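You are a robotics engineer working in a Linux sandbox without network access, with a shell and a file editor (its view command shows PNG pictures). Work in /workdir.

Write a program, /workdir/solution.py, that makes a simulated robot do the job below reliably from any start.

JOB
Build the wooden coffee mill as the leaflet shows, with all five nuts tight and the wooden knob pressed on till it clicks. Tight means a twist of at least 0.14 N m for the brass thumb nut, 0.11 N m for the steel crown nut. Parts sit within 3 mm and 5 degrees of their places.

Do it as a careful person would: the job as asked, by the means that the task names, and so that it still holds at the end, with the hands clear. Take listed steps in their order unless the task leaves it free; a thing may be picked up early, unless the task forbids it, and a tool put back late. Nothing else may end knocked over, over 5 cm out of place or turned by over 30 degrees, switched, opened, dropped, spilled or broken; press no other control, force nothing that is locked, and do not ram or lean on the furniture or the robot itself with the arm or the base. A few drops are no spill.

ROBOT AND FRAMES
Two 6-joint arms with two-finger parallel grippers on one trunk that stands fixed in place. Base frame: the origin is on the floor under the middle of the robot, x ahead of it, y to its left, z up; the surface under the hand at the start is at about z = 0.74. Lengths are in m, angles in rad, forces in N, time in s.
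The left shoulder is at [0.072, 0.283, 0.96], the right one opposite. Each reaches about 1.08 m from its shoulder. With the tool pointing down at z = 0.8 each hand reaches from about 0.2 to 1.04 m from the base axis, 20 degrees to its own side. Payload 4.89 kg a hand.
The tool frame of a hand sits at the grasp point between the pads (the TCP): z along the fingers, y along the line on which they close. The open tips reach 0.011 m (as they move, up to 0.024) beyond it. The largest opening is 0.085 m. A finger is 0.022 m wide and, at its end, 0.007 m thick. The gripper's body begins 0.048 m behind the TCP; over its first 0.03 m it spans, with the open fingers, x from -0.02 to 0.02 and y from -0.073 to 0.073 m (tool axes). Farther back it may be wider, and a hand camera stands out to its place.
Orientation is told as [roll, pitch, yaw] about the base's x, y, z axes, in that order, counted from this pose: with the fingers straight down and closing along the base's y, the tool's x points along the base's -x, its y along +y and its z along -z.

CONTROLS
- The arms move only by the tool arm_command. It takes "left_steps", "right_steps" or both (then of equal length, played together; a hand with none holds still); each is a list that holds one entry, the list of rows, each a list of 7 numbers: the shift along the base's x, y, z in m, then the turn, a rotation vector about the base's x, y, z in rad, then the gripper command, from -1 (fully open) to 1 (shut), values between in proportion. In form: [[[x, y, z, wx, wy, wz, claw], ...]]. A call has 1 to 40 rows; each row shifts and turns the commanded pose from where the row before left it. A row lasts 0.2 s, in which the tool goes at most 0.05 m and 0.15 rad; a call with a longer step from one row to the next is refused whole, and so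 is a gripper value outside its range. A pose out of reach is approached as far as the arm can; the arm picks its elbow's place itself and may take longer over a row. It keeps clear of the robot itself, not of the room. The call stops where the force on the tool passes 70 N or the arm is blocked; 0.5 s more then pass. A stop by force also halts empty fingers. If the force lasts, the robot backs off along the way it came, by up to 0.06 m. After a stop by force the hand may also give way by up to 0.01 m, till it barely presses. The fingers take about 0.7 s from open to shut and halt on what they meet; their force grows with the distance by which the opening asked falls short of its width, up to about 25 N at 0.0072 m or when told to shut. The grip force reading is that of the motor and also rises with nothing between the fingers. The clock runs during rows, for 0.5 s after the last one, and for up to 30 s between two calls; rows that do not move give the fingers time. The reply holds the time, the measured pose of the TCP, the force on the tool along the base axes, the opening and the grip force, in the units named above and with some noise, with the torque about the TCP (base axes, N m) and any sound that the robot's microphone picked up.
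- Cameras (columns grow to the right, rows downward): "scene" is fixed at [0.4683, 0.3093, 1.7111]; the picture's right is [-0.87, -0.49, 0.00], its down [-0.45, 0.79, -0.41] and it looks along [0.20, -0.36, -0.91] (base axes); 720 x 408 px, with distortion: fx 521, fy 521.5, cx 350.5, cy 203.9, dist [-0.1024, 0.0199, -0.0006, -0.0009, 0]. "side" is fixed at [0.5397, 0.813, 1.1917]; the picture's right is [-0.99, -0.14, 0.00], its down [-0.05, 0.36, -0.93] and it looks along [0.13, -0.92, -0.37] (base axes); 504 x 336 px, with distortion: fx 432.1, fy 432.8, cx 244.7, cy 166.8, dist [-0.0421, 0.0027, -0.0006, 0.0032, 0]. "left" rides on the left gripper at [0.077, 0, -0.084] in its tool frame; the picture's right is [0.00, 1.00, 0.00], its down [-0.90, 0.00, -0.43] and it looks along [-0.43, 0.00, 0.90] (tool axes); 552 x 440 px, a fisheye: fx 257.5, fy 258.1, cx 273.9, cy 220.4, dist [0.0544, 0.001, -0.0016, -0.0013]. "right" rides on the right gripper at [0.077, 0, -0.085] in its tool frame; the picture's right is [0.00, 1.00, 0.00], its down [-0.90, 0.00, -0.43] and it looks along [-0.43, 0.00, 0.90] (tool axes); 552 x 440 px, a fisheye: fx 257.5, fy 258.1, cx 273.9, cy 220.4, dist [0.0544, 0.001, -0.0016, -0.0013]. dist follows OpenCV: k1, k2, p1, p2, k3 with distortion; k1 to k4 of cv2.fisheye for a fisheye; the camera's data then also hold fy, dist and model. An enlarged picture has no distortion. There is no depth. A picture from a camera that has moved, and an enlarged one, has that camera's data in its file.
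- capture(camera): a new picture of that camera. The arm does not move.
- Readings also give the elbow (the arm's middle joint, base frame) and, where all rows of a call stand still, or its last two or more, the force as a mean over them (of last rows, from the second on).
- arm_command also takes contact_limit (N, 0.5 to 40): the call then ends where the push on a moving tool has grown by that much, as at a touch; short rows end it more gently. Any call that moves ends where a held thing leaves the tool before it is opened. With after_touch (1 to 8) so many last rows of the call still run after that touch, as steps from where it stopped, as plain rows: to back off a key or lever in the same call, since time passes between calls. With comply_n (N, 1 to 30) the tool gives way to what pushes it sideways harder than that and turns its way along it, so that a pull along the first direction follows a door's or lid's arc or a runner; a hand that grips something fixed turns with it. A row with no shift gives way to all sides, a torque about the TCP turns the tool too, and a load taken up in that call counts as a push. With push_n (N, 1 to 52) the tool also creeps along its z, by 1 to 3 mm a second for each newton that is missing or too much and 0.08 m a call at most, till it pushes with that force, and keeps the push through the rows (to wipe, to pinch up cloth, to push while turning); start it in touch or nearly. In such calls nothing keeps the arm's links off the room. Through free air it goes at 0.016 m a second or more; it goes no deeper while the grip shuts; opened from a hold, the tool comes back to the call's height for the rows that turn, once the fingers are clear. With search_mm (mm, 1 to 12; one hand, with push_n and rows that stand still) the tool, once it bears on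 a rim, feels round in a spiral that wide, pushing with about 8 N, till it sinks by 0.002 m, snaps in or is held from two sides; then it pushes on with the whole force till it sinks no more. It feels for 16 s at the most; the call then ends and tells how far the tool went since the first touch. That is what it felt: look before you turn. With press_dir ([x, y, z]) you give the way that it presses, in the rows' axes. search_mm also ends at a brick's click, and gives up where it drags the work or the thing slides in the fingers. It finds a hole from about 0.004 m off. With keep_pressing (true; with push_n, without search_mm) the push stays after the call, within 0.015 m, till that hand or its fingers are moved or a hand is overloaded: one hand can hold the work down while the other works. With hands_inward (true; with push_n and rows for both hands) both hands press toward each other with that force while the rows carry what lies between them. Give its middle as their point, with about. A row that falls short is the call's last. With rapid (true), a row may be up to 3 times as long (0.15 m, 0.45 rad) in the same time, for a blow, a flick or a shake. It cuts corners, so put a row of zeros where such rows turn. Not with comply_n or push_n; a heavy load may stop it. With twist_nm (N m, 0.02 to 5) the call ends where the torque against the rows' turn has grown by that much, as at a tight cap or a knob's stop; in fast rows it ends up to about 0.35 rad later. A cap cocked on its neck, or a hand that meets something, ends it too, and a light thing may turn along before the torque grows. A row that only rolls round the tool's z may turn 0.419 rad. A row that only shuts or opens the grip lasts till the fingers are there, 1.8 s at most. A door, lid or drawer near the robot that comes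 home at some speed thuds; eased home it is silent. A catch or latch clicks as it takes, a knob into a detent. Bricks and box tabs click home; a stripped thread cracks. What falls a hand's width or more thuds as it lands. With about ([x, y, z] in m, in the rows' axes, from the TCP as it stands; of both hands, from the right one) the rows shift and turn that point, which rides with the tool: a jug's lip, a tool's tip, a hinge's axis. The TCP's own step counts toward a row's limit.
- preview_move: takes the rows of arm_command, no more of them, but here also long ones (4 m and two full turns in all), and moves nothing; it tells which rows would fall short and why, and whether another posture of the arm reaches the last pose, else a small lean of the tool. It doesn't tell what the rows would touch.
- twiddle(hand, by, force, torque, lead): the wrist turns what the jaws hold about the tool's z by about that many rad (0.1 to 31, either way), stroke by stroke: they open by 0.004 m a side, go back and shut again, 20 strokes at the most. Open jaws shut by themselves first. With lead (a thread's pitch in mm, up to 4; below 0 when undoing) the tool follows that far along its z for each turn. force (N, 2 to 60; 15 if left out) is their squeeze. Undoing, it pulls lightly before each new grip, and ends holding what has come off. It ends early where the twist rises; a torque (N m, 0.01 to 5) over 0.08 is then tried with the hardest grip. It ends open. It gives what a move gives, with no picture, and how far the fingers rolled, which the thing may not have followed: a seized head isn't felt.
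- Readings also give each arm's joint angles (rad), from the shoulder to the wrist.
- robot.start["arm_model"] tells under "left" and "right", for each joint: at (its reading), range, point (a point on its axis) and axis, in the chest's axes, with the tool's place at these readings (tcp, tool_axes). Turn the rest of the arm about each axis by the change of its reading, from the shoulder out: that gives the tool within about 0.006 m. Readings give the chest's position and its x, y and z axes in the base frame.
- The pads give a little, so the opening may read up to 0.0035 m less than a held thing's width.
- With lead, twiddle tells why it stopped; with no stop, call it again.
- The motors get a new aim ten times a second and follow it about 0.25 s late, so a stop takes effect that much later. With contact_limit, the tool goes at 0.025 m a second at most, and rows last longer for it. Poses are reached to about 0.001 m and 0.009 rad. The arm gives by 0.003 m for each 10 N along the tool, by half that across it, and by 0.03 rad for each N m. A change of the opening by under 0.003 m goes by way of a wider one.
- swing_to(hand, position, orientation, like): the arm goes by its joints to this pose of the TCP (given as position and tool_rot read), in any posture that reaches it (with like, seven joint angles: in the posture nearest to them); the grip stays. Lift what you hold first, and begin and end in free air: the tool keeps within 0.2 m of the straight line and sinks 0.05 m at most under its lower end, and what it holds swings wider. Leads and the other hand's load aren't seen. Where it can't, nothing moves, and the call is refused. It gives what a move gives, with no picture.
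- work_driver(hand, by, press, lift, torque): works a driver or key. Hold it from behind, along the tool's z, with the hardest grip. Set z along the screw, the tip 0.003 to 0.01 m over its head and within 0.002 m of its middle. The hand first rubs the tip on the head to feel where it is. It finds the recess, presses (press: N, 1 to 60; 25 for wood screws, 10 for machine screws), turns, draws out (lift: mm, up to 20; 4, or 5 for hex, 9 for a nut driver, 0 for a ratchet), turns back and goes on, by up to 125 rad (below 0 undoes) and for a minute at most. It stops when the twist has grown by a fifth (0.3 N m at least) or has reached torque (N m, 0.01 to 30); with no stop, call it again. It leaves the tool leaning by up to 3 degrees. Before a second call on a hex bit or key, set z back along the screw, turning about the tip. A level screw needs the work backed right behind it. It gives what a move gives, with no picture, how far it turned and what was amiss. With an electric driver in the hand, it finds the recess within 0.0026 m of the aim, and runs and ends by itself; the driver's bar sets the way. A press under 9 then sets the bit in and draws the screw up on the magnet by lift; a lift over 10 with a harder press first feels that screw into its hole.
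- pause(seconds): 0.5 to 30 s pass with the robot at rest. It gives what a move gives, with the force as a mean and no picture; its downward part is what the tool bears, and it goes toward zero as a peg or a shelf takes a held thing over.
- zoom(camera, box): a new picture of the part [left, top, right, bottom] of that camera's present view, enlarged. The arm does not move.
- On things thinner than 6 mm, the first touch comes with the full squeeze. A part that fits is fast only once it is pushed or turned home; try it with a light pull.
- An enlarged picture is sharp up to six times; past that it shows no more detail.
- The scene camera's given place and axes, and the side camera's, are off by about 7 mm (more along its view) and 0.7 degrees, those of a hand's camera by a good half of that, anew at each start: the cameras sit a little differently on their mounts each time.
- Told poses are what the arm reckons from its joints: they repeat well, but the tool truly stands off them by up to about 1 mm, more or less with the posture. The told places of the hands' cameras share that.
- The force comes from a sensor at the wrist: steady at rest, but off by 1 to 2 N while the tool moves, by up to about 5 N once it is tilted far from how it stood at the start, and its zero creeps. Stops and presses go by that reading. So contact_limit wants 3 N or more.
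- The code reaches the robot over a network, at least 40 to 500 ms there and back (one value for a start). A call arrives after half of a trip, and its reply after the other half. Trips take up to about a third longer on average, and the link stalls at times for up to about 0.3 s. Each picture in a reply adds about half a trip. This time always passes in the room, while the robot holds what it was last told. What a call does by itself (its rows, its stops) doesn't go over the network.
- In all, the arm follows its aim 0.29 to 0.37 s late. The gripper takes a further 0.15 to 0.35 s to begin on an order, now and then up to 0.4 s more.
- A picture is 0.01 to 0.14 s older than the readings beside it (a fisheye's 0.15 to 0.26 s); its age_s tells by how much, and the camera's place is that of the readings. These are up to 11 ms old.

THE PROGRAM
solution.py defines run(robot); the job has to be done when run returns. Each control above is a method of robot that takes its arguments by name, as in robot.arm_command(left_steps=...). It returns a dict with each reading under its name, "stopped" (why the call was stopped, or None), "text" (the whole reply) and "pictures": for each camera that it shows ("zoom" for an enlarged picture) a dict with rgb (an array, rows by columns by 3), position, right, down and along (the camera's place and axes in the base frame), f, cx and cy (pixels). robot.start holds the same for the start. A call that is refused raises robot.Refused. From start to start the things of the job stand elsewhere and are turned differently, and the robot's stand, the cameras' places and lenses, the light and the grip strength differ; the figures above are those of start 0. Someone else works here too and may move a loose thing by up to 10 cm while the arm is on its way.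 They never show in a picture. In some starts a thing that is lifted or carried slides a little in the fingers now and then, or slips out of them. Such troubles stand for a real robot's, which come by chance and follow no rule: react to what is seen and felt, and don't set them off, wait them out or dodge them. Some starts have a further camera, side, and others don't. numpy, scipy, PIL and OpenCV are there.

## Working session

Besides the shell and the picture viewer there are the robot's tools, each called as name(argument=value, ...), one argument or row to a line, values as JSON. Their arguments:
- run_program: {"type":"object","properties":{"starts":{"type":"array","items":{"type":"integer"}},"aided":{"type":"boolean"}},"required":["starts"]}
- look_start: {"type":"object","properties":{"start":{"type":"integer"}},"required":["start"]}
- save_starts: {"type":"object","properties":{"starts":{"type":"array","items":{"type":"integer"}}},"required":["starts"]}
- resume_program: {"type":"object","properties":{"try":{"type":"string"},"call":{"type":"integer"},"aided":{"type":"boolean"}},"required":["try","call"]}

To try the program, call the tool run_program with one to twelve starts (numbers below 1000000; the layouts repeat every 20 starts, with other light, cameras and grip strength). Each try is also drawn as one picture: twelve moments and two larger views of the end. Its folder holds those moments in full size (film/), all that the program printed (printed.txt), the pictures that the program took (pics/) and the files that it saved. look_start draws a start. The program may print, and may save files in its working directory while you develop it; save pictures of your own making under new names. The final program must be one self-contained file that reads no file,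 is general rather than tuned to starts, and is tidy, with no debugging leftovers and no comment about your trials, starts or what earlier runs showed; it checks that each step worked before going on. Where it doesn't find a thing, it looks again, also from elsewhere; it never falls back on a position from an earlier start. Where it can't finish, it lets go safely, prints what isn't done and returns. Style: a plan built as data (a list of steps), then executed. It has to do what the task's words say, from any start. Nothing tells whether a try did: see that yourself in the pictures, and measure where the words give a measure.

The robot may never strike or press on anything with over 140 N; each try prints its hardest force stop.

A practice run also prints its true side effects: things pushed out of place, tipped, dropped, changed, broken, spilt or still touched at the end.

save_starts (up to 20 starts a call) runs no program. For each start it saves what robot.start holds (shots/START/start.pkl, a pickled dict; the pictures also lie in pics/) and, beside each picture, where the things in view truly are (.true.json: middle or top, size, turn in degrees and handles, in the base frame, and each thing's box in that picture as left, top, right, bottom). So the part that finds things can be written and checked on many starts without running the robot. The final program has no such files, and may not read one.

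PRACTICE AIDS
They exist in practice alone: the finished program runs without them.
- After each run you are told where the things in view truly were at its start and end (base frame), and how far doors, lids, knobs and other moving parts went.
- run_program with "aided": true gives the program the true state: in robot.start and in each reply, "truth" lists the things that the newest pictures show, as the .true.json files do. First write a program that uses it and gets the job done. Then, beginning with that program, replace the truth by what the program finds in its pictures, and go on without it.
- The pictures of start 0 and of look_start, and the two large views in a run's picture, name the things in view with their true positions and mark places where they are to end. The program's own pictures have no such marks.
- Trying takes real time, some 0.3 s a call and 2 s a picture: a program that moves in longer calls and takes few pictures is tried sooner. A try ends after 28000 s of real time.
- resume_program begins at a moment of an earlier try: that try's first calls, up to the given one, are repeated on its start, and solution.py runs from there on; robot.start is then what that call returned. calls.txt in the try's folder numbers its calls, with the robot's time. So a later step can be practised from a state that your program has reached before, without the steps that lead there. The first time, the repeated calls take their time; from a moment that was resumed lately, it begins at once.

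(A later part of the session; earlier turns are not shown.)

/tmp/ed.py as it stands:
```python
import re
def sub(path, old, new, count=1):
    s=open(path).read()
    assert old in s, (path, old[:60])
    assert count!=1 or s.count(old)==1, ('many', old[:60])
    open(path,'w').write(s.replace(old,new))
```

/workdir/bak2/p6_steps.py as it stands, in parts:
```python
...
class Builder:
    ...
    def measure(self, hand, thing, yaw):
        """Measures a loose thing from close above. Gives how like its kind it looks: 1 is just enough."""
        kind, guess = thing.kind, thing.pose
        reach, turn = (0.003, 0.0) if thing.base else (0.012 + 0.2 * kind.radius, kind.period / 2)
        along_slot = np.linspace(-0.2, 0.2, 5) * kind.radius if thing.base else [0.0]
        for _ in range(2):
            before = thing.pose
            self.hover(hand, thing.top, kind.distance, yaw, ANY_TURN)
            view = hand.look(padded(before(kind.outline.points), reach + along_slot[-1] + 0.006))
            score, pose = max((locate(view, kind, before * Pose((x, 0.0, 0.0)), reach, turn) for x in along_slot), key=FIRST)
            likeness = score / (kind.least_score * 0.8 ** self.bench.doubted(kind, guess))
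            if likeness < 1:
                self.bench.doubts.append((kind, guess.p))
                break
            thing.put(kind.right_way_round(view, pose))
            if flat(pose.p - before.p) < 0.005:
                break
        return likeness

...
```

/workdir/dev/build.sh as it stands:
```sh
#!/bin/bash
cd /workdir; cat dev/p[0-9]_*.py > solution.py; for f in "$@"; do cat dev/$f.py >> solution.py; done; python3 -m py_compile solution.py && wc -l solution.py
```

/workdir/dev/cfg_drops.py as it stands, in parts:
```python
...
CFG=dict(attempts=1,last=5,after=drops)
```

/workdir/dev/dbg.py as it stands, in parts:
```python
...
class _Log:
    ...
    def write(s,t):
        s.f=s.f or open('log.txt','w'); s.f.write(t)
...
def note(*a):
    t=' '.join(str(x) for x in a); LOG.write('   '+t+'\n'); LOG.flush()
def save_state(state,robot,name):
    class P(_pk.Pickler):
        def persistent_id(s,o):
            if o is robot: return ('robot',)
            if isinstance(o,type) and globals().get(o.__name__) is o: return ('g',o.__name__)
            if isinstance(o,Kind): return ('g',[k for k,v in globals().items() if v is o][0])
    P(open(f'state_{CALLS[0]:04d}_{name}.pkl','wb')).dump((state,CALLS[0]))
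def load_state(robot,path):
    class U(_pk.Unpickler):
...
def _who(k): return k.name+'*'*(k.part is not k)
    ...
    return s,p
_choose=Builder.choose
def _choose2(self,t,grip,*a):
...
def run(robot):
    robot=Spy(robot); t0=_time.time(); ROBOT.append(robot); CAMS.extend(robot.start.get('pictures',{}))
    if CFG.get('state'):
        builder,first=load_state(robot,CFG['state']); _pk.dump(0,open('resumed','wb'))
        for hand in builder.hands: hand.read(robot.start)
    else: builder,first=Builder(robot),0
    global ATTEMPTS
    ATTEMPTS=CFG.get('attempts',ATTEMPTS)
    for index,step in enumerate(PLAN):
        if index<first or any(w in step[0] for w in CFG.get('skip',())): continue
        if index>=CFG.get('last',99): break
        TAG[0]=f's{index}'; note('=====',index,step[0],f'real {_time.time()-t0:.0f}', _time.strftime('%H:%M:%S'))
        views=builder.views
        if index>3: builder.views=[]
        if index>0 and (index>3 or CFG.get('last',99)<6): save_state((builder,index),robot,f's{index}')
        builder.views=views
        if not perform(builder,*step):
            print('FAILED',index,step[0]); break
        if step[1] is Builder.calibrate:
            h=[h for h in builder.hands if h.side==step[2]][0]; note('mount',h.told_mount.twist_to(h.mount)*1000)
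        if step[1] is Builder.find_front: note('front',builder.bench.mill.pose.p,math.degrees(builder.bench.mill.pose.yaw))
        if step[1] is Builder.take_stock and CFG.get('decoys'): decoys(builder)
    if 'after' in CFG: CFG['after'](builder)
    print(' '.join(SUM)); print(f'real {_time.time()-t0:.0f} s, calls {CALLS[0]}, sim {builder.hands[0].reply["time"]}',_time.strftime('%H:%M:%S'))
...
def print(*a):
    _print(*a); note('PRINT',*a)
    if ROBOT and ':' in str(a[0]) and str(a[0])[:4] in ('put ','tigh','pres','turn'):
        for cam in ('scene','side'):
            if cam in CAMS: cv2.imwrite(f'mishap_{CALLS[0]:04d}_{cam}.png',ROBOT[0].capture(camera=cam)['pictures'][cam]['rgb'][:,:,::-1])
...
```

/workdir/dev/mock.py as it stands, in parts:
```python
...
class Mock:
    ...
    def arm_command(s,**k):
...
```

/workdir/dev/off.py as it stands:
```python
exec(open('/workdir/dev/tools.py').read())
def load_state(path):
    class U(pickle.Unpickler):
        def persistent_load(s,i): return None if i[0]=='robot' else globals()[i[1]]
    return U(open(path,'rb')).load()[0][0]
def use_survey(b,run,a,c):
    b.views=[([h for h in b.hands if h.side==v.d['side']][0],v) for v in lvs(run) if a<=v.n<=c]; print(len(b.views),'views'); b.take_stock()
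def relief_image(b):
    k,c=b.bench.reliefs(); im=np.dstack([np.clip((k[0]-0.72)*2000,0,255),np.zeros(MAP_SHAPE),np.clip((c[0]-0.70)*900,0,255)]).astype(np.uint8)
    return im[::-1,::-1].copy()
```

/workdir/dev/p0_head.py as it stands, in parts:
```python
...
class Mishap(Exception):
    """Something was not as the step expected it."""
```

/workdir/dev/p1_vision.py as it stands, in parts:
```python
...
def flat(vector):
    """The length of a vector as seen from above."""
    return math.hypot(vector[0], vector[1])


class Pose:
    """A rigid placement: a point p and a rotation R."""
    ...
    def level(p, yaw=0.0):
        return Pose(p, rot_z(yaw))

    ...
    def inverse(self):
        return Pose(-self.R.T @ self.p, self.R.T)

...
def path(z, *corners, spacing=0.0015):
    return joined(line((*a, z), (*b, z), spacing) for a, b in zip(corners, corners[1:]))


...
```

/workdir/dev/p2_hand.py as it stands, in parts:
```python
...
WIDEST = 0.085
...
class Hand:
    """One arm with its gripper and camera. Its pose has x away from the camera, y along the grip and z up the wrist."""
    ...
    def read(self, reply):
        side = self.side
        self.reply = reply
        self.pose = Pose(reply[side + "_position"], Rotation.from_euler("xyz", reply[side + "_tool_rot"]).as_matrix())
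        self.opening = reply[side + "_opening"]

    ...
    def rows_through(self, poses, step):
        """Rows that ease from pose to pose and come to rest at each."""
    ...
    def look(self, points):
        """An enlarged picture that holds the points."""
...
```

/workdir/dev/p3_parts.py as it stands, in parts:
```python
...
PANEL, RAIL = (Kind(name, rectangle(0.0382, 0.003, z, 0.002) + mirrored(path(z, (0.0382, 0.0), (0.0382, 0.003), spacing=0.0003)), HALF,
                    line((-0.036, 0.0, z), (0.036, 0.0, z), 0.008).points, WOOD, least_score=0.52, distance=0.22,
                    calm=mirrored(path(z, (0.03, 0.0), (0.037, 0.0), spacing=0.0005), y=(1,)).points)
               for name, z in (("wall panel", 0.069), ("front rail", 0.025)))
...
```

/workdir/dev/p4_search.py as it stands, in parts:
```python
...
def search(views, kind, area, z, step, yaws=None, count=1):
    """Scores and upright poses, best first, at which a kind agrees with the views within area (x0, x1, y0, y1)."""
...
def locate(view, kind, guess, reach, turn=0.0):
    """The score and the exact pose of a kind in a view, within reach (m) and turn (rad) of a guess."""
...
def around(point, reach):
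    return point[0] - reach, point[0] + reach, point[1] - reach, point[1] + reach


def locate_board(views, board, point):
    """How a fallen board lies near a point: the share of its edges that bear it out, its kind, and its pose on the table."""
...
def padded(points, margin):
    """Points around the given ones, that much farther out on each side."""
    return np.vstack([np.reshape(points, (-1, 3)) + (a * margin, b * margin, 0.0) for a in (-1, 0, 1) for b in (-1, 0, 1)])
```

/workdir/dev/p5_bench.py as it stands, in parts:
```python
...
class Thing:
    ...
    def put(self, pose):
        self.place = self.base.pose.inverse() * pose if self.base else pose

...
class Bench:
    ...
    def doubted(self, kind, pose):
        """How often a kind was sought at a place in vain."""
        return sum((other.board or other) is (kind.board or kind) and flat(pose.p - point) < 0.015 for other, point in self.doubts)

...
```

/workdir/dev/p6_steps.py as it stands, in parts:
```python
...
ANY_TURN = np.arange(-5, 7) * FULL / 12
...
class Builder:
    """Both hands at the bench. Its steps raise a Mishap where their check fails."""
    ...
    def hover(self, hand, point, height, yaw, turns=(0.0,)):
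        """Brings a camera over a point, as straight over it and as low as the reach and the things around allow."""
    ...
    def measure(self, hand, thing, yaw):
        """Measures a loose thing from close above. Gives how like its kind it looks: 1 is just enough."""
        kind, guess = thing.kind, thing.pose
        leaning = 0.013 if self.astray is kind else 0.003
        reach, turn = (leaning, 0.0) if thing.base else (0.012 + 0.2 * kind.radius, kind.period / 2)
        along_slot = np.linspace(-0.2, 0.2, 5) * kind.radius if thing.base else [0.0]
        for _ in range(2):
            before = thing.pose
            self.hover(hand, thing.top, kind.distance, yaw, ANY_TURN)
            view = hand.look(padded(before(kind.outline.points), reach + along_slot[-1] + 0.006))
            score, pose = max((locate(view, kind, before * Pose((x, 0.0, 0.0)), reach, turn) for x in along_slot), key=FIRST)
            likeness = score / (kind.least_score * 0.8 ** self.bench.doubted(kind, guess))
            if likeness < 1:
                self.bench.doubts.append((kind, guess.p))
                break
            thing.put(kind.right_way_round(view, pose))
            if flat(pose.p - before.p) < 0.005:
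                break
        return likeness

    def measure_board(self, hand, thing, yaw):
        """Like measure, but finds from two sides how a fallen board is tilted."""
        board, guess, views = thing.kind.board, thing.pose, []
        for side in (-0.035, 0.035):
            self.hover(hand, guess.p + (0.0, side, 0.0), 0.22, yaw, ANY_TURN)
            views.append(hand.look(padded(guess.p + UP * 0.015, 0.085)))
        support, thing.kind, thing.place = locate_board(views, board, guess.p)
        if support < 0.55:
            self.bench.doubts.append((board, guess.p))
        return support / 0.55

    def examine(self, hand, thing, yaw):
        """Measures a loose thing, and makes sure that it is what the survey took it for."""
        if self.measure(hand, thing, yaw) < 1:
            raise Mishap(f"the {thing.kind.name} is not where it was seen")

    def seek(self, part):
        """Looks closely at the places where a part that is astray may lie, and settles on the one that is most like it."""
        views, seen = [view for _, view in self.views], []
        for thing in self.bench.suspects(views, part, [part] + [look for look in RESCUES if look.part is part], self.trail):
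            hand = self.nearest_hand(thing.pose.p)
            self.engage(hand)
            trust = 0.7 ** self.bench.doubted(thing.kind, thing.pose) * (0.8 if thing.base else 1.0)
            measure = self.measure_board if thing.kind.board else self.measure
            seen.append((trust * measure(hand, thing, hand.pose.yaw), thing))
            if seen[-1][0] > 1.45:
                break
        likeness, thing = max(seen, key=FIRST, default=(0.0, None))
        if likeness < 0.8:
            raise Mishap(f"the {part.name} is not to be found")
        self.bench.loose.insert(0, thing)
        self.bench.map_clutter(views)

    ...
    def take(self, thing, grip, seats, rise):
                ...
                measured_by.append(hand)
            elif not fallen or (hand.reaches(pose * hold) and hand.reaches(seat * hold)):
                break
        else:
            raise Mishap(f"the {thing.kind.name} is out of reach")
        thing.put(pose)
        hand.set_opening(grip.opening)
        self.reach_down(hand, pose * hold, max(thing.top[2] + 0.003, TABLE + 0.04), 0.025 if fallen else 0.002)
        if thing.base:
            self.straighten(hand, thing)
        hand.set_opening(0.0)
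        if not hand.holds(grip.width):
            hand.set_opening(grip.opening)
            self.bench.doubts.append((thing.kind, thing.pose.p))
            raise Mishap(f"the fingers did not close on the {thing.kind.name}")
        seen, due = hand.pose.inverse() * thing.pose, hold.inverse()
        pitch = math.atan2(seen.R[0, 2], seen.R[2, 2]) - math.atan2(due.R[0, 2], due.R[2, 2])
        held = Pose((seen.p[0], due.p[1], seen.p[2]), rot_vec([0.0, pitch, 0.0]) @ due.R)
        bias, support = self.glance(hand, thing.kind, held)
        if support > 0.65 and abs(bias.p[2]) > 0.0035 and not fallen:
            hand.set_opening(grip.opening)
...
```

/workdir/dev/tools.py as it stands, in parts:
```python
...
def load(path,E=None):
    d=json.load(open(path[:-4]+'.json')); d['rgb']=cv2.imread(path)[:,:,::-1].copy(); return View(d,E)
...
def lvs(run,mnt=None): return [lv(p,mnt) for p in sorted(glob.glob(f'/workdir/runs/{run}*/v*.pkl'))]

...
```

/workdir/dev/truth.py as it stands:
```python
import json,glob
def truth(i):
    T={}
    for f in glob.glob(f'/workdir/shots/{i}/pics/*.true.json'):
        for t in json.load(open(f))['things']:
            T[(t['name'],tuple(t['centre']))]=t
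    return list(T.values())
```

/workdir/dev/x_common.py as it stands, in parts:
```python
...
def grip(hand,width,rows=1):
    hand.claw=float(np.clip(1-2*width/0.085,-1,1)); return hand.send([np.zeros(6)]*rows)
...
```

```bash
cd /workdir; cat dev/tools.py; ls runs/033_start24 | head -40; sed -n 90,104p runs/033_start24/calls.txt | cut -c1-200; cat > /tmp/t5.py <<'EOF'
exec(open('/workdir/dev/off.py').read())
import time
V={v.n:v for v in lvs('033_start24')}
ims=[]
for n,g in ((131,Pose.level((0.738,0.164,0.746),math.radians(-92.9))),(168,Pose.level((0.736,0.164,0.746),math.radians(-89.1))),(87,Pose.level((0.7338,0.1634,0.746),math.radians(-89.9)))):
    v=V[n]; t=time.time()
    for x in np.linspace(-0.2,0.2,5)*PANEL.radius:
        s,p=locate(v,PANEL,g*Pose((x,0,0)),0.013,0.0); print(n,round(s,2),((g.inverse()*p).p*1000).round(1))
    print(time.time()-t)
    ims.append(cv2.resize(v.rgb,(500,500)))
cv2.imwrite('/workdir/my/m.png',np.hstack(ims)[:,:,::-1])
EOF
python3 /tmp/t5.py
```

```text
import pickle,sys,json,glob,os
exec(''.join(open(f).read() for f in sorted(glob.glob('/workdir/dev/p[0-9]_*.py'))))
exec(open('/workdir/dev/truth.py').read())
np.set_printoptions(precision=4,suppress=True,linewidth=160)
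def mount(x): return Pose(x[:3],rot_vec(x[3:6]))
def load(path,E=None):
    d=json.load(open(path[:-4]+'.json')); d['rgb']=cv2.imread(path)[:,:,::-1].copy(); return View(d,E)
def rect(v,pose,half,res,ex=(1,0,0),ey=(0,1,0),grid=0.005,gain=1.0):
    hx,hy=(half,half) if np.isscalar(half) else half
    xs=np.arange(-hx,hx,res); ys=np.arange(hy,-hy,-res)
    X,Y=np.meshgrid(xs,ys); P=pose(X[...,None]*np.array(ex)+Y[...,None]*np.array(ey))
    im=np.clip(sample(v.rgb,v.project(P))*float(gain),0,255).astype(np.uint8).copy()
    if grid:
        for g in np.arange(-int(hx/grid),int(hx/grid)+1):
            for h in np.arange(-int(hy/grid),int(hy/grid)+1):
                cv2.circle(im,(int(round((g*grid+hx)/res)),int(round((hy-h*grid)/res))),1,(255,0,0) if g==0 or h==0 else (0,255,0),-1)
    return im
def draw(v,O,im=None,col=(0,255,0),gain=1.0):
    im=np.clip(v.rgb*float(gain),0,255).astype(np.uint8) if im is None else im
    for u in v.project(O.points):
        if 0<=u[0]<im.shape[1]-1 and 0<=u[1]<im.shape[0]-1: im[int(round(u[1])),int(round(u[0]))]=col; im[int(round(u[1])),int(round(u[0]))+1 if u[0]<im.shape[1]-2 else 0]=col
    return im
def sheet(path,ims,cols,labels=None):
    h=max(i.shape[0] for i in ims); w=max(i.shape[1] for i in ims); rows=-(-len(ims)//cols)
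    M=np.zeros((rows*h,cols*w,3),np.uint8)
    for k,i in enumerate(ims):
        i=np.ascontiguousarray(i).copy()
        if labels: cv2.putText(i,str(labels[k]),(3,13),0,0.45,(255,255,0),1)
        M[k//cols*h:k//cols*h+i.shape[0],k%cols*w:k%cols*w+i.shape[1]]=i
    cv2.imwrite(path,M[:,:,::-1])
def tri(obs):
    def res(x): return np.concatenate([(v.project(x)-np.array(uv))/v.scale(x) for v,uv in obs])
    s=least_squares(res,[0.7,0,0.78]); return s.x,np.abs(s.fun).max()
def onz(v,uv,z):
    d=v.camera.R@np.r_[(np.array(uv)-v.centre)/v.f,1]; return v.camera.p+d*(z-v.camera.p[2])/d[2]
def lv(path,mnt=None):
    d=pickle.load(open(path,'rb')); v=View(dict(rgb=cv2.imdecode(d['jpg'],1),f=d['f'],cx=d['cx'],cy=d['cy']),Pose(d['hp'],d['hR']),mnt[d['side']] if mnt else Pose(d['mp'],d['mR'])); v.d=d; v.n=int(os.path.basename(path)[1:-4]); return v
def lvs(run,mnt=None): return [lv(p,mnt) for p in sorted(glob.glob(f'/workdir/runs/{run}*/v*.pkl'))]

def survey_views(i): return [lv(p) for p in sorted(glob.glob(f'/workdir/runs/0*_start{i}/v*.pkl')) if p.split('/')[3][:3] in('008','009','010')]
def mosaic(views,area=(0.28,1.12,-0.52,0.40),step=0.002,z=TABLE):
    xs=np.arange(area[1],area[0],-step); ys=np.arange(area[3],area[2],-step)
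    P=np.dstack([*np.meshgrid(xs,ys,indexing='ij'),np.full((len(xs),len(ys)),z)])
    out=np.zeros((*P.shape[:2],3)); W=np.full(P.shape[:2],1e-9)
    for v in views:
        uv=v.project(P); r,c=v.rgb.shape[:2]
        w=np.clip(np.minimum(np.minimum(uv[...,0],c-1-uv[...,0]),np.minimum(uv[...,1],r-1-uv[...,1])),0,None)**6
        out+=sample(cv2.GaussianBlur(v.rgb,(0,0),1),uv)*w[...,None]; W+=w
    return np.clip(out/W[...,None],0,255).astype(np.uint8)
_sv=survey_views
def survey_views(i):
    vs=_sv(i)
    for side in ('left','right'):
        own=[v for v in vs if v.d['side']==side]; m=np.median([v.table_warmth for v in own])
        for v in own: v.table_warmth=min(v.table_warmth,m+0.02)
    return vs
calls.txt
film
film.png
log.txt
mishap_0096_scene.png
mishap_0097_side.png
mishap_0131_scene.png
mishap_0132_side.png
mishap_0168_scene.png
mishap_0169_side.png
mishap_0202_scene.png
mishap_0203_side.png
pics
printed.txt
solution.py
state_0058_s4.pkl
state_0064_s5.pkl
state_0083_s6.pkl
v0003.pkl
v0005.pkl
v0007.pkl
v0010.pkl
v0012.pkl
v0014.pkl
v0016.pkl
v0018.pkl
v0020.pkl
v0023.pkl
v0025.pkl
v0027.pkl
v0029.pkl
v0031.pkl
v0033.pkl
v0035.pkl
v0037.pkl
v0039.pkl
v0042.pkl
v0044.pkl
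v0046.pkl
v0048.pkl
90 202.6 s arm_command
91 204.7 s arm_command
92 205.9 s arm_command
93 206.0 s zoom
94 207.8 s arm_command
95 210.2 s arm_command
96 211.4 s arm_command
97 211.5 s capture
98 211.7 s capture
99 213.2 s arm_command
100 214.9 s arm_command
101 219.4 s arm_command
102 221.9 s arm_command
103 222.0 s zoom
104 224.3 s arm_command
131 0.48 [1.3 5.3 0. ]
131 0.53 [0.9 7.5 0. ]
131 0.5 [1.3 7.4 0. ]
131 0.48 [1.  4.9 0. ]
131 0.47 [1.  4.8 0. ]
0.13673686981201172
168 0.74 [1.2 7.8 0. ]
168 0.74 [1.2 7.8 0. ]
168 0.72 [1.2 7.8 0. ]
168 0.7 [1.6 7.8 0. ]
168 0.69 [1.6 7.8 0. ]
0.13208341598510742
87 0.81 [0.4 0.7 0. ]
87 0.81 [0.4 0.7 0. ]
87 0.79 [0.  0.7 0. ]
87 0.8 [0.4 0.7 0. ]
87 0.81 [0.4 0.7 0. ]
0.11757874488830566
```

View /workdir/my/m.png

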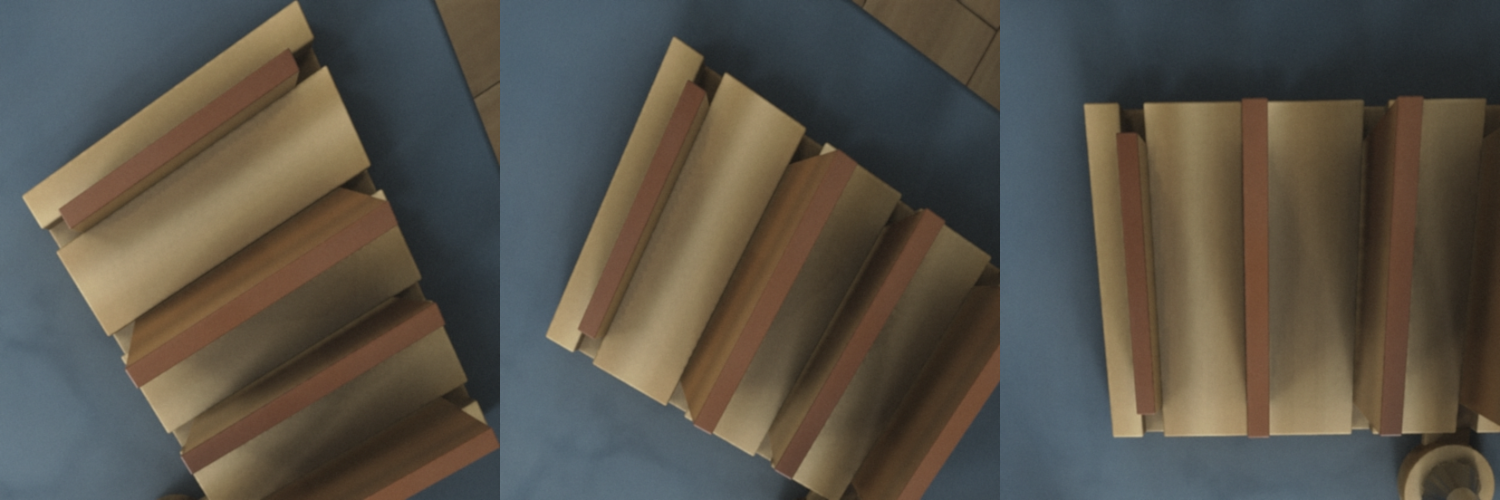

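```bash
cd /workdir; ls runs; for r in runs/02[6-9]* runs/03[01]*; do echo == $r; grep -h "locate wall panel \|locate front rail \|=====\|PRINT" $r/log.txt | cut -c1-120 | awk '{k=$1" "$2" "$3" "$4; if(k!=p) print; p=k}' | head -40; done
```

```text
002_start0
003_start0
004_start0
005_start0
006_start0
007_start0
008_start0
008_start10
008_start8
009_start1
009_start11
009_start12
009_start13
009_start14
009_start2
009_start3
009_start4
009_start5
009_start6
009_start7
009_start9
010_start15
010_start16
010_start17
010_start18
010_start19
011_start0
012_start0
013_start0
014_start0
015_start0
016_start0
017_start0
018_start0
019_start0
020_start0
021_start29
022_start35
023_start22
024_start23
025_start32
026_start23
027_start23
028_start23
029_start23
030_start23
031_start23
032_start20
033_start24
== runs/026_start23
   ===== 0 look over the table real 0 00:10:13
   ===== 1 calibrate the left camera real 54 00:11:07
   ===== 2 calibrate the right camera real 103 00:11:56
   ===== 3 find the parts real 147 00:12:40
   ===== 4 find the frame's front real 161 00:12:54
   locate wall panel v88 score 0.56 at [0.6758 0.1196] yaw -105.3 moved [ 0.7 -0.6] 0.0
   locate wall panel v105 score 0.63 at [0.7105 0.1104] yaw -105.3 moved [-0.  -0.1] 0.0
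   locate wall panel v120 score 0.58 at [0.7451 0.1005] yaw -105.3 moved [ 0.2 -0.5] 0.0
   locate front rail v135 score 0.28 at [0.642  0.1312] yaw -105.5 moved [1.  1.9] 0.0
   PRINT 
   PRINT real 833 s, calls 346, sim 791.6 00:24:06
== runs/027_start23
   ===== 5 put the drawer in 00:50:57
   ===== 6 put the right wall in 00:52:48
   locate wall panel v408 score 0.65 at [0.3146 0.0598] yaw 89.8 moved [ 0.6 -0.2] -0.2
   PRINT put the right wall in: the wall panel was gripped off its middle
   PRINT FAILED 6
   ===== 9 put the front rail in 00:55:13
   locate front rail v440 score 0.64 at [0.5716 0.1655] yaw 73.3 moved [ 0.6 -0.5] -0.8
   locate front rail v445 score 0.19 at [ 0.8573 -0.0687] yaw 123.7 moved [-18.2   9.8] 32.8
   locate front rail v448 score 0.56 at [0.6432 0.1337] yaw -105.8 moved [ 0.6 -1.9] 0.0
   locate front rail v450 score 0.52 at [0.646  0.1434] yaw -105.8 moved [0.6 2.3] 0.0
   locate front rail v453 score 0.76 at [0.5708 0.1659] yaw 73.3 moved [-0.8  0.4] 0.0
   ===== 7 put the back wall in 00:57:44
   locate wall panel v498 score 0.67 at [0.3142 0.0597] yaw 89.7 moved [-0.3  0.2] -1.2
   locate wall panel v500 score 0.36 at [0.3025 0.2567] yaw 90.0 moved [ 3.  -8.3] 32.8
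   locate wall panel v502 score 0.59 at [0.6777 0.1257] yaw -105.8 moved [ 0.4 -1.6] 0.0
   locate wall panel v504 score 0.39 at [0.6787 0.1299] yaw -105.8 moved [-1.1 -3.2] 0.0
   PRINT put the back wall in: the left hand was stopped: out of reach
   PRINT FAILED 7
   ===== 8 put the left wall in 00:59:54
   locate wall panel v548 score 0.65 at [0.314 0.06 ] yaw 89.6 moved [-0.5 -1. ] -1.3
   locate wall panel v551 score 0.30 at [ 0.8222 -0.4959] yaw 176.7 moved [14.2 -4.9] 11.8
   locate wall panel v554 score 0.37 at [0.529  0.2324] yaw 90.1 moved [-12.   -5.6] -0.8
   locate wall panel v556 score 0.60 at [0.6782 0.1242] yaw -105.8 moved [-0.5 -1.6] 0.0
   locate wall panel v558 score 0.51 at [0.6789 0.1285] yaw -105.8 moved [-1.4 -3. ] 0.0
   locate wall panel v562 score 0.69 at [0.3143 0.0596] yaw 89.7 moved [ 0.3 -0.4] 0.0
   PRINT put the left wall in: the wall panel was gripped off its middle
   PRINT FAILED 8
   PRINT drawer:r-0.0 rail:r-0.4
   PRINT real 651 s, calls 570, sim 1416.0 01:01:48
== runs/028_start23
   PRINT {'stopped': None, 'text': "left hand would fall short: row 8 (row 8: the arm would meet the robot's body; short
   PRINT 0.35 0.1 0.81 9.5 5.6 0.8 0.5 0.0 0.1 0.2 0.8 4.4 6.0B infB 8.5B
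   PRINT 0.35 0.1 1.0 9.5 5.6 0.8 0.5 0.0 0.1 0.2 0.8 4.4 6.0B infB 8.5
   PRINT 0.48 0.04 0.81 4.8 2.4 1.3 1.0 0.3 0.1 0.2 1.3 2.0 inf infS inf
   PRINT 0.48 0.04 1.0 4.8B 2.4 1.3 1.0 0.3 0.1 0.2 1.3 2.0 0.4 infS 4.2
   PRINT 0.6 0.1 0.81 1.4 2.4 1.1 0.6 0.1 0.1 0.1 0.8 2.0 0.9 inf inf
   PRINT 0.6 0.1 1.0 1.4 2.4 1.1 0.9 inf 0.5 0.1 0.8 2.0 0.9 inf inf
   PRINT 0.6 -0.1 0.81 3.3B 3.6 inf inf inf inf 0.2 1.8 1.7 inf infS inf
   PRINT 0.6 -0.1 1.0 3.3B 3.6 inf inf inf inf 0.5 1.8 1.7 2.2 infS 1.5
   PRINT 0.75 0.1 0.81 0.8 2.5 1.7 inf inf inf inf 0.8 2.0 0.9 inf inf
   PRINT 0.75 0.1 1.0 0.8 2.5 inf inf inf inf inf 0.8 2.0 0.9 inf inf
   PRINT 
   PRINT real 44 s, calls 327, sim 777.2 01:06:22
== runs/029_start23
   ===== 5 put the drawer in 01:09:06
   ===== 6 put the right wall in 01:10:54
   PRINT put the right wall in: the wall panel is out of reach
   PRINT FAILED 6
   ===== 7 put the back wall in 01:18:00
   PRINT put the back wall in: the wall panel is out of reach
   PRINT FAILED 7
   ===== 8 put the left wall in 01:24:07
   PRINT put the left wall in: the wall panel is out of reach
   PRINT FAILED 8
   ===== 9 put the front rail in 01:30:24
   locate front rail v980 score 0.45 at [0.6053 0.0326] yaw 3.3 moved [1.3 3.1] -23.6
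   locate front rail v982 score 0.54 at [0.6425 0.134 ] yaw -105.8 moved [-0.1 -1.5] 0.0
   locate front rail v1005 score 0.06 at [ 0.3326 -0.0315] yaw 142.2 moved [ 14.6 -17.5] 22.2
   PRINT put the front rail in: the front rail is not where it was seen
   locate front rail v1030 score 0.67 at [0.5713 0.1657] yaw 73.3 moved [ 0.3 -0.3] -0.8
   locate front rail v1038 score 0.56 at [0.6433 0.134 ] yaw -105.8 moved [ 0.7 -3.1] 0.0
   locate front rail v1040 score 0.60 at [0.6428 0.1338] yaw -105.8 moved [0.9 2.1] 0.0
   locate front rail v1043 score 0.76 at [0.5718 0.1661] yaw 73.2 moved [0.5 0.4] -0.0
   PRINT put the front rail in: the fingers came down on something
   locate front rail v1073 score 0.45 at [0.5973 0.0532] yaw 6.1 moved [  8.3 -19.8] -20.8
   locate front rail v1076 score 0.18 at [ 0.8779 -0.0625] yaw 94.6 moved [ 2.4 16. ] 3.7
   locate front rail v1079 score 0.35 at [0.5226 0.2427] yaw 90.0 moved [-15.4   3.2] -0.9
   locate front rail v1081 score 0.55 at [0.6432 0.1337] yaw -105.8 moved [-0.9 -1.8] 0.0
   PRINT put the front rail in: the front rail is out of reach
   PRINT FAILED 9
   ===== 10 put the top plate on 01:38:22
   PRINT put the top plate on: the fingers came down on something
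   PRINT FAILED 10
   ===== 11 put thumb nut 1 on its stud 01:42:53
   PRINT put thumb nut 1 on its stud: the fingers came down on something
   PRINT FAILED 11
   ===== 13 put thumb nut 3 on its stud 01:47:34
   PRINT put thumb nut 3 on its stud: the thumb nut is out of reach
   PRINT FAILED 13
   ===== 15 put thumb nut 2 on its stud 01:53:39
   PRINT put thumb nut 2 on its stud: the thumb nut is not to be found
   PRINT FAILED 15
   ===== 17 put thumb nut 4 on its stud 02:00:31
   PRINT put thumb nut 4 on its stud: the thumb nut is not to be found
== runs/030_start23
   ===== 5 put the drawer in 02:28:08
   ===== 6 put the right wall in 02:30:00
   PRINT put the right wall in: the wall panel cannot be stood up
   PRINT FAILED 6
   PRINT drawer:r-0.0
   PRINT real 448 s, calls 513, sim 1134.8 02:35:35
== runs/031_start23
   ===== 5 put the drawer in 02:38:57
   ===== 6 put the right wall in 02:40:34
   locate wall panel v428 score 0.79 at [ 0.5101 -0.3214] yaw 119.7 moved [0.1 0.6] -0.3
   ===== 7 put the back wall in 02:44:05
   locate wall panel v472 score 0.29 at [0.6095 0.2526] yaw 86.0 moved [17.5 13.1] 8.6
   locate wall panel v475 score 0.29 at [ 0.8229 -0.4956] yaw 177.0 moved [14.9 -4.6] 12.1
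   locate wall panel v478 score 0.32 at [0.4848 0.2344] yaw 90.1 moved [-0.7 -3.6] -0.8
   locate wall panel v480 score 0.61 at [0.7125 0.116 ] yaw -105.8 moved [ 0.6 -0. ] 0.0
   locate wall panel v482 score 0.49 at [0.714 0.12 ] yaw -105.8 moved [-0.5 -3.4] 0.0
   PRINT put the back wall in: the wall panel is not where it was seen
   locate wall panel v514 score 0.40 at [0.6242 0.2584] yaw 94.7 moved [ -3.8 -11.1] 3.8
   locate wall panel v517 score 0.10 at [ 1.0336 -0.04  ] yaw -144.4 moved [18.6 14.5] 50.6
   locate wall panel v520 score 0.62 at [0.7126 0.1161] yaw -105.8 moved [ 0.7 -1.4] 0.0
   locate wall panel v522 score 0.51 at [0.7138 0.1202] yaw -105.8 moved [-0.9 -3.3] 0.0
   PRINT put the back wall in: the fingers came down on something
   PRINT FAILED 7
   PRINT drawer:r0.4 panel:r-0.1
   PRINT real 540 s, calls 532, sim 1308.2 02:47:57
```

```bash
cd /workdir; cat > /tmp/e2.py <<'EOF'
import sys; sys.path.insert(0,'/tmp')
from ed import sub
P='/workdir/dev/p6_steps.py'
sub(P,'''        leaning = 0.013 if self.astray is kind else 0.003
        reach, turn = (leaning, 0.0) if thing.base else (0.012 + 0.2 * kind.radius, kind.period / 2)
''','''        reach, turn = (0.003, 0.0) if thing.base else (0.012 + 0.2 * kind.radius, kind.period / 2)
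''')
s=open(P).read()
a=s.index('    def measure_board'); b=s.index('    def examine')
s=s[:a]+'''    def measure_board(self, hand, thing, yaw):
        """Like measure, but from two sides: so a board is told from edges at other heights, and its tilt is seen."""
        kind, guess, views = thing.kind, thing.pose, []
        for side in (-0.035, 0.035):
            self.hover(hand, guess((0.0, side, kind.height)), 0.21, yaw, ANY_TURN)
            views.append(hand.look(padded(guess((0.0, 0.0, 0.7 * kind.height)), 0.085)))
        if kind.board:
            score, thing.kind, pose = locate_board(views, kind.board, guess.p)
        else:
            score, pose = search(views, kind, around(guess.p, 0.015), guess.p[2], 0.001, guess.yaw + np.linspace(-0.1, 0.1, 9))[0]
        thing.put(Pose(pose.p, guess.R) if thing.base else pose)
        likeness = score / (0.55 if kind.board else 0.5)
        if likeness < 1:
            self.bench.doubts.append((kind, guess.p))
        return likeness

'''+s[b:]
open(P,'w').write(s)
sub(P,'''            trust = 0.7 ** self.bench.doubted(thing.kind, thing.pose) * (0.8 if thing.base else 1.0)
            measure = self.measure_board if thing.kind.board else self.measure
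''','''            if thing.base:
                self.examine(hand, thing.base, hand.pose.yaw)
            trust = 0.7 ** self.bench.doubted(thing.kind, thing.pose)
            measure = self.measure_board if part in (PANEL, RAIL) else self.measure
''')
sub(P,'seen[-1][0] > 1.45','seen[-1][0] > 1.4')
D='/workdir/dev/dbg.py'
sub(D,"_choose=Builder.choose","""_mb=Builder.measure_board
def _mb2(self,hand,t,yaw):
    g=t.pose; k=t.kind; t0=_time.time(); r=_mb(self,hand,t,yaw); m=getattr(t.kind,'middle',Pose())
    note(f'board {_who(k)} base {bool(t.base)} v{CALLS[0]} likeness {r:.2f} from {g.p.round(3)} {math.degrees(g.yaw):.0f} to {t.pose.p.round(4)} {math.degrees(t.pose.yaw):.0f} {type(t.kind).__name__} z {m.p[2]:.3f} n {m.R[:,2].round(2)} {_time.time()-t0:.0f}s'); return r
Builder.measure_board=_mb2
_choose=Builder.choose""")
sub(D,"""            if isinstance(o,Kind): return ('g',[k for k,v in globals().items() if v is o][0])""","""            if isinstance(o,Kind):
                names=[k for k,v in globals().items() if v is o]
                return ('g',names[0] if names else 'FLAT_PANEL')""")
sub(D,"""        for hand in builder.hands: hand.read(robot.start)
""","""        for hand in builder.hands: hand.read(robot.start)
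        if not hasattr(builder,'trail'): builder.trail=np.array([h.home.p for h in builder.hands])
        if 'before' in CFG: first=CFG['before'](builder,first)
""")
EOF
python3 /tmp/e2.py; dev/build.sh dbg cfg; cat dev/cfg_drops.py; grep -n "^#9[0-9] " runs/033_start24/log.txt | cut -c1-260; timeout 500 python3 dev/mock.py 0 4 8 2>&1 | cut -c1-400
```

```text
1836 solution.py
def drops(b):
    taken=[]
    fits=[s[2] for s in PLAN if s[1] is Builder.mount]
    for n,f in enumerate(fits):
        TAG[0]='drop '+f.kind.name
        try:
            thing=b.bench.all_loose(f.kind)[0]
            if f.on is not FRAME: f=Fitting(f.kind,f.grip,seat_at(0.16),f.entry)
            hand,_=b.fetch(f)
        except Mishap as e:
            print('skip',f.kind.name,e); b.free_hands(); continue
        known,clutter=b.bench.reliefs()
        occ=np.uint8((known[0]>0)|(clutter[0]>0))
        for p,r in taken: cv2.circle(occ,tuple(int(v) for v in map_cells(p)),int(r/MAP_STEP),1,-1)
        room=cv2.distanceTransform(1-occ,cv2.DIST_L2,5)*MAP_STEP
        X,Y=np.meshgrid(*(MAP_CORNER[k]+MAP_STEP*np.arange(MAP_SHAPE[k]) for k in (0,1)),indexing='ij')
        r=max(f.kind.radius,f.kind.height/2)+0.01
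        cost=-np.minimum(room,r+0.04)*8+np.hypot(X-thing.pose.p[0],Y-thing.pose.p[1])+9*((X<0.36)|(X>0.82)|(Y>0.33)|(Y<-0.25))
        i=np.unravel_index(cost.argmin(),cost.shape); spot=np.array([X[i],Y[i],TABLE]); taken.append((spot,r))
        a=n*2.4; d=np.array([math.cos(a),math.sin(a),0])
        pose=Pose.level(spot-d*0.14+UP*0.11,thing.pose.yaw)*hand.load.held.inverse()
        b.travel(hand,hand.within_reach(pose))
        rows=[[*(d*s),0,0,0,c] for s,c in ((0.022,1),(0.045,1),(0.045,1),(0.045,-0.6 if f.grip.width<0.04 else -1),(0.022,-0.6 if f.grip.width<0.04 else -1))]
        rows=[[float(v) for v in r_] for r_ in rows]
        hand.read(b.robot.arm_command(**{hand.side+'_steps':[rows]})); hand.claw=rows[-1][6]; hand.aim=hand.pose; hand.load=None
        b.hover(hand,spot,0.3,hand.pose.yaw,ANY_TURN); hand.look(padded(spot,0.11))
        note('DROP',f.kind.name,spot.round(3),d.round(2),room[i].round(3),[(t['name'],t['centre']) for t in b.robot.truth if flat(np.array(t['centre'])-spot)<0.12])
    b.stand_clear(); TAG[0]='after'
    save_state((b,5),b.robot,'dropped')
    b.survey()
CFG=dict(attempts=1,last=5,after=drops)
180:#90 s6 t=202.6 (0.7s) arm_command left  p=[0.7344, 0.1625, 0.847] r=[-0.003, -0.003, -1.573] F=[-0.3, 0.2, 1.3] T=[0.01, -0.06, 0.0] w=0.0195 g=0.1  
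182:#91 s6 t=204.7 (1.4s) arm_command left {'contact_limit': 4} p=[0.7348, 0.1626, 0.8211] r=[-0.003, -0.003, -1.573] F=[-0.4, -0.1, 1.0] T=[0.04, -0.06, 0.02] w=0.0195 g=0.0  
184:#92 s6 t=205.9 (1.2s) arm_command left  p=[0.7348, 0.1626, 0.8212] r=[-0.003, -0.003, -1.573] F=[-0.22, 0.1, 0.94] T=[0.01, -0.01, 0.02] w=0.006 g=30.1  
187:#94 s6 t=207.8 (1.7s) arm_command left  p=[0.7342, 0.1625, 0.8463] r=[-0.003, -0.003, -1.573] F=[-0.2, 0.3, -1.1] T=[-0.02, -0.02, -0.02] w=0.006 g=30.2  
189:#95 s6 t=210.2 (2.7s) arm_command left  p=[0.7074, 0.1098, 0.9401] r=[-0.004, -0.005, -1.653] F=[-0.3, 0.2, 0.1] T=[0.0, -0.03, 0.01] w=0.0 g=25.4 STOP stopped in row 9 (left hand): the held thing left the tool; the commanded pose is now the measured one 
191:#96 s6 t=211.4 (0.9s) arm_command left  p=[0.708, 0.111, 0.9408] r=[-0.002, -0.004, -1.653] F=[-0.24, -0.1, 0.33] T=[-0.01, -0.03, -0.01] w=0.0 g=25.8  
194:#99 s6 t=213.2 (0.8s) arm_command left  p=[0.708, 0.111, 0.9408] r=[-0.002, -0.004, -1.653] F=[-0.36, 0.2, 0.34] T=[-0.03, 0.0, 0.01] w=0.0081 g=0.1  
0 t=1322 calls=490 pics=145 rlllllrrrrrlrrrrrrr [('l', 0.4, 0.7, np.float64(0.3), np.float64(0.1), 'wall panel'), ('l', 0.0, 0.0, np.float64(2.5), np.float64(0.1), 'top plate')] ['ten thumb nut 4 look off 0.03 h 0.13', 'the right wall in look off 0.00 h 0.19', 'the spindle in look off 0.00 h 0.22', 'thumb nut 4 on its stud look off 0.03 h 0.13']
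4 t=1315 calls=490 pics=148 rrrlrrrrrrrlrrrrrrr [('r', 0.12, 0.6, np.float64(1.3), np.float64(0.1), 'wall panel'), ('r', 0.2, 0.6, np.float64(1.5), np.float64(0.1), 'wall panel'), ('l', 0.0, 8.3, np.float64(0.3), np.float64(0.5), 'wall panel'), ('r', 0.12, 0.0, np.float64(1.1), np.float64(0.1), 'front rail'), ('r', 0.2, 0.5, np.float64(0.1), np.float64(0.0), 'ring burr')] ['the spindle in look off
8 t=1228 calls=479 pics=145 rrrrrrrrrrrrrrrrrrr [('r', 0.0, 3.1, np.float64(1.3), np.float64(0.1), 'wall panel'), ('r', 0.0, 1.1, np.float64(1.3), np.float64(0.2), 'wall panel'), ('r', 0.12, 0.0, np.float64(1.1), np.float64(0.2), 'front rail'), ('r', 0.0, 0.0, np.float64(2.6), np.float64(0.0), 'thumb nut'), ('r', 0.12, 1.0, np.float64(0.4), np.float64(0.0), 'crown nut')] ['the spindle in look off 
```

```bash
cd /workdir; cat > dev/cfg_slip.py <<'EOF'
SLIPS={}
_move=Hand.move
def _move2(self,*poses,step=0.045):
    d=SLIPS.get(TAG[0])
    if d is not None and self.load and flat(poses[-1].p-self.aim.p)>d+0.01:
        del SLIPS[TAG[0]]
        rows=self.rows_through(poses,step); way=np.cumsum(np.array(rows)[:,:2],0); n=int(np.argmax(np.hypot(*way.T)>d))
        c=float(np.clip(1-2*(self.load.grip.width+0.02)/WIDEST,-1,1))
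        part=[[float(v) for v in r]+[1.0 if k<n-1 else c] for k,r in enumerate(rows[:n+2])]+[[0.0]*6+[c]]*3
        self.read(self.robot.arm_command(**{self.side+'_steps':[part]})); self.claw=c; self.aim=self.pose
        raise Mishap('STAGED drop')
    return _move(self,*poses,step=step)
Hand.move=_move2
EOF
cat > dev/cfg.py <<'EOF'
SLIPS.update(s7=0.02,s8=0.07,s9=0.04)
CFG=dict(attempts=3,last=10,state='/workdir/runs/033_start24/state_0083_s6.pkl')
EOF
dev/build.sh dbg cfg_slip cfg
```

```text
1850 solution.py
```

resume_program(
  try="033_start24",
  call=83,
)

```text
start 24: the program ran to its end; ended at 668 s after 227 calls; force stops 0; side effects: none; picture: runs/034_start24/film.png
truly, at the start (base frame, m): mill frame middle [0.627, -0.043, 0.794], turned 157.0 degrees; grounds drawer middle [0.561, 0.137, 0.761], turned -7.0 degrees; mill wall panel middle [0.735, 0.163, 0.781], turned -90.0 degrees; mill wall panel middle [0.771, 0.163, 0.781], turned -90.0 degrees; mill wall panel middle [0.807, 0.163, 0.781], turned -90.0 degrees; mill front rail middle [0.699, 0.163, 0.759], turned -90.0 degrees; mill top plate middle [0.791, -0.029, 0.745], turned -80.0 degrees; steel ring burr middle [0.936, -0.318, 0.752], turned 113.0 degrees; burr spindle middle [0.803, 0.095, 0.806], turned -90.0 degrees; copper bean hopper middle [0.802, -0.265, 0.76], turned -125.0 degrees; steel spacer middle [0.858, -0.175, 0.746], turned -29.0 degrees; notched grind wheel middle [0.587, -0.267, 0.744], turned -169.0 degrees; black lock ring middle [0.76, -0.14, 0.744], turned 38.0 degrees; mill crank arm middle [0.455, -0.098, 0.753], turned -43.0 degrees; brass thumb nut middle [0.63, -0.171, 0.746], turned 87.0 degrees; brass thumb nut middle [0.483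, 0.055, 0.746], turned 63.0 degrees
truly, at the end (base frame, m): mill frame middle [0.627, -0.043, 0.794], turned 157.0 degrees; grounds drawer middle [0.632, -0.032, 0.775], turned 158.0 degrees; mill wall panel middle [0.585, -0.026, 0.789], turned -113.0 degrees; mill wall panel middle [0.546, -0.184, 0.743], turned 95.0 degrees; mill wall panel middle [0.811, 0.161, 0.781], turned -90.0 degrees; mill front rail middle [0.699, 0.16, 0.759], turned -90.0 degrees; mill top plate middle [0.791, -0.029, 0.745], turned -80.0 degrees; steel ring burr middle [0.936, -0.318, 0.752], turned 113.0 degrees; burr spindle middle [0.803, 0.093, 0.806], turned -90.0 degrees; copper bean hopper middle [0.802, -0.265, 0.76], turned -125.0 degrees; steel spacer middle [0.858, -0.175, 0.746], turned -29.0 degrees; notched grind wheel middle [0.587, -0.267, 0.744], turned -169.0 degrees; black lock ring middle [0.76, -0.14, 0.744], turned 38.0 degrees; mill crank arm middle [0.455, -0.098, 0.753], turned -43.0 degrees; brass thumb nut middle [0.63, -0.171, 0.746], turned 87.0 degrees; brass thumb nut middle [0.483, 0.055, 0.746], turned 63.0 degrees
put the right wall in: the left hand was stopped: stopped in row 9 (left hand): the held thing left the tool; the commanded pose is now the measured one
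put the back wall in: STAGED drop
put the back wall in: the wall panel is not where it was seen
put the back wall in: the fingers did not close on the wall panel
FAILED 7 put the back wall in
panel:l0.3
real 471 s, calls 310, sim 667.5 04:10:56
```

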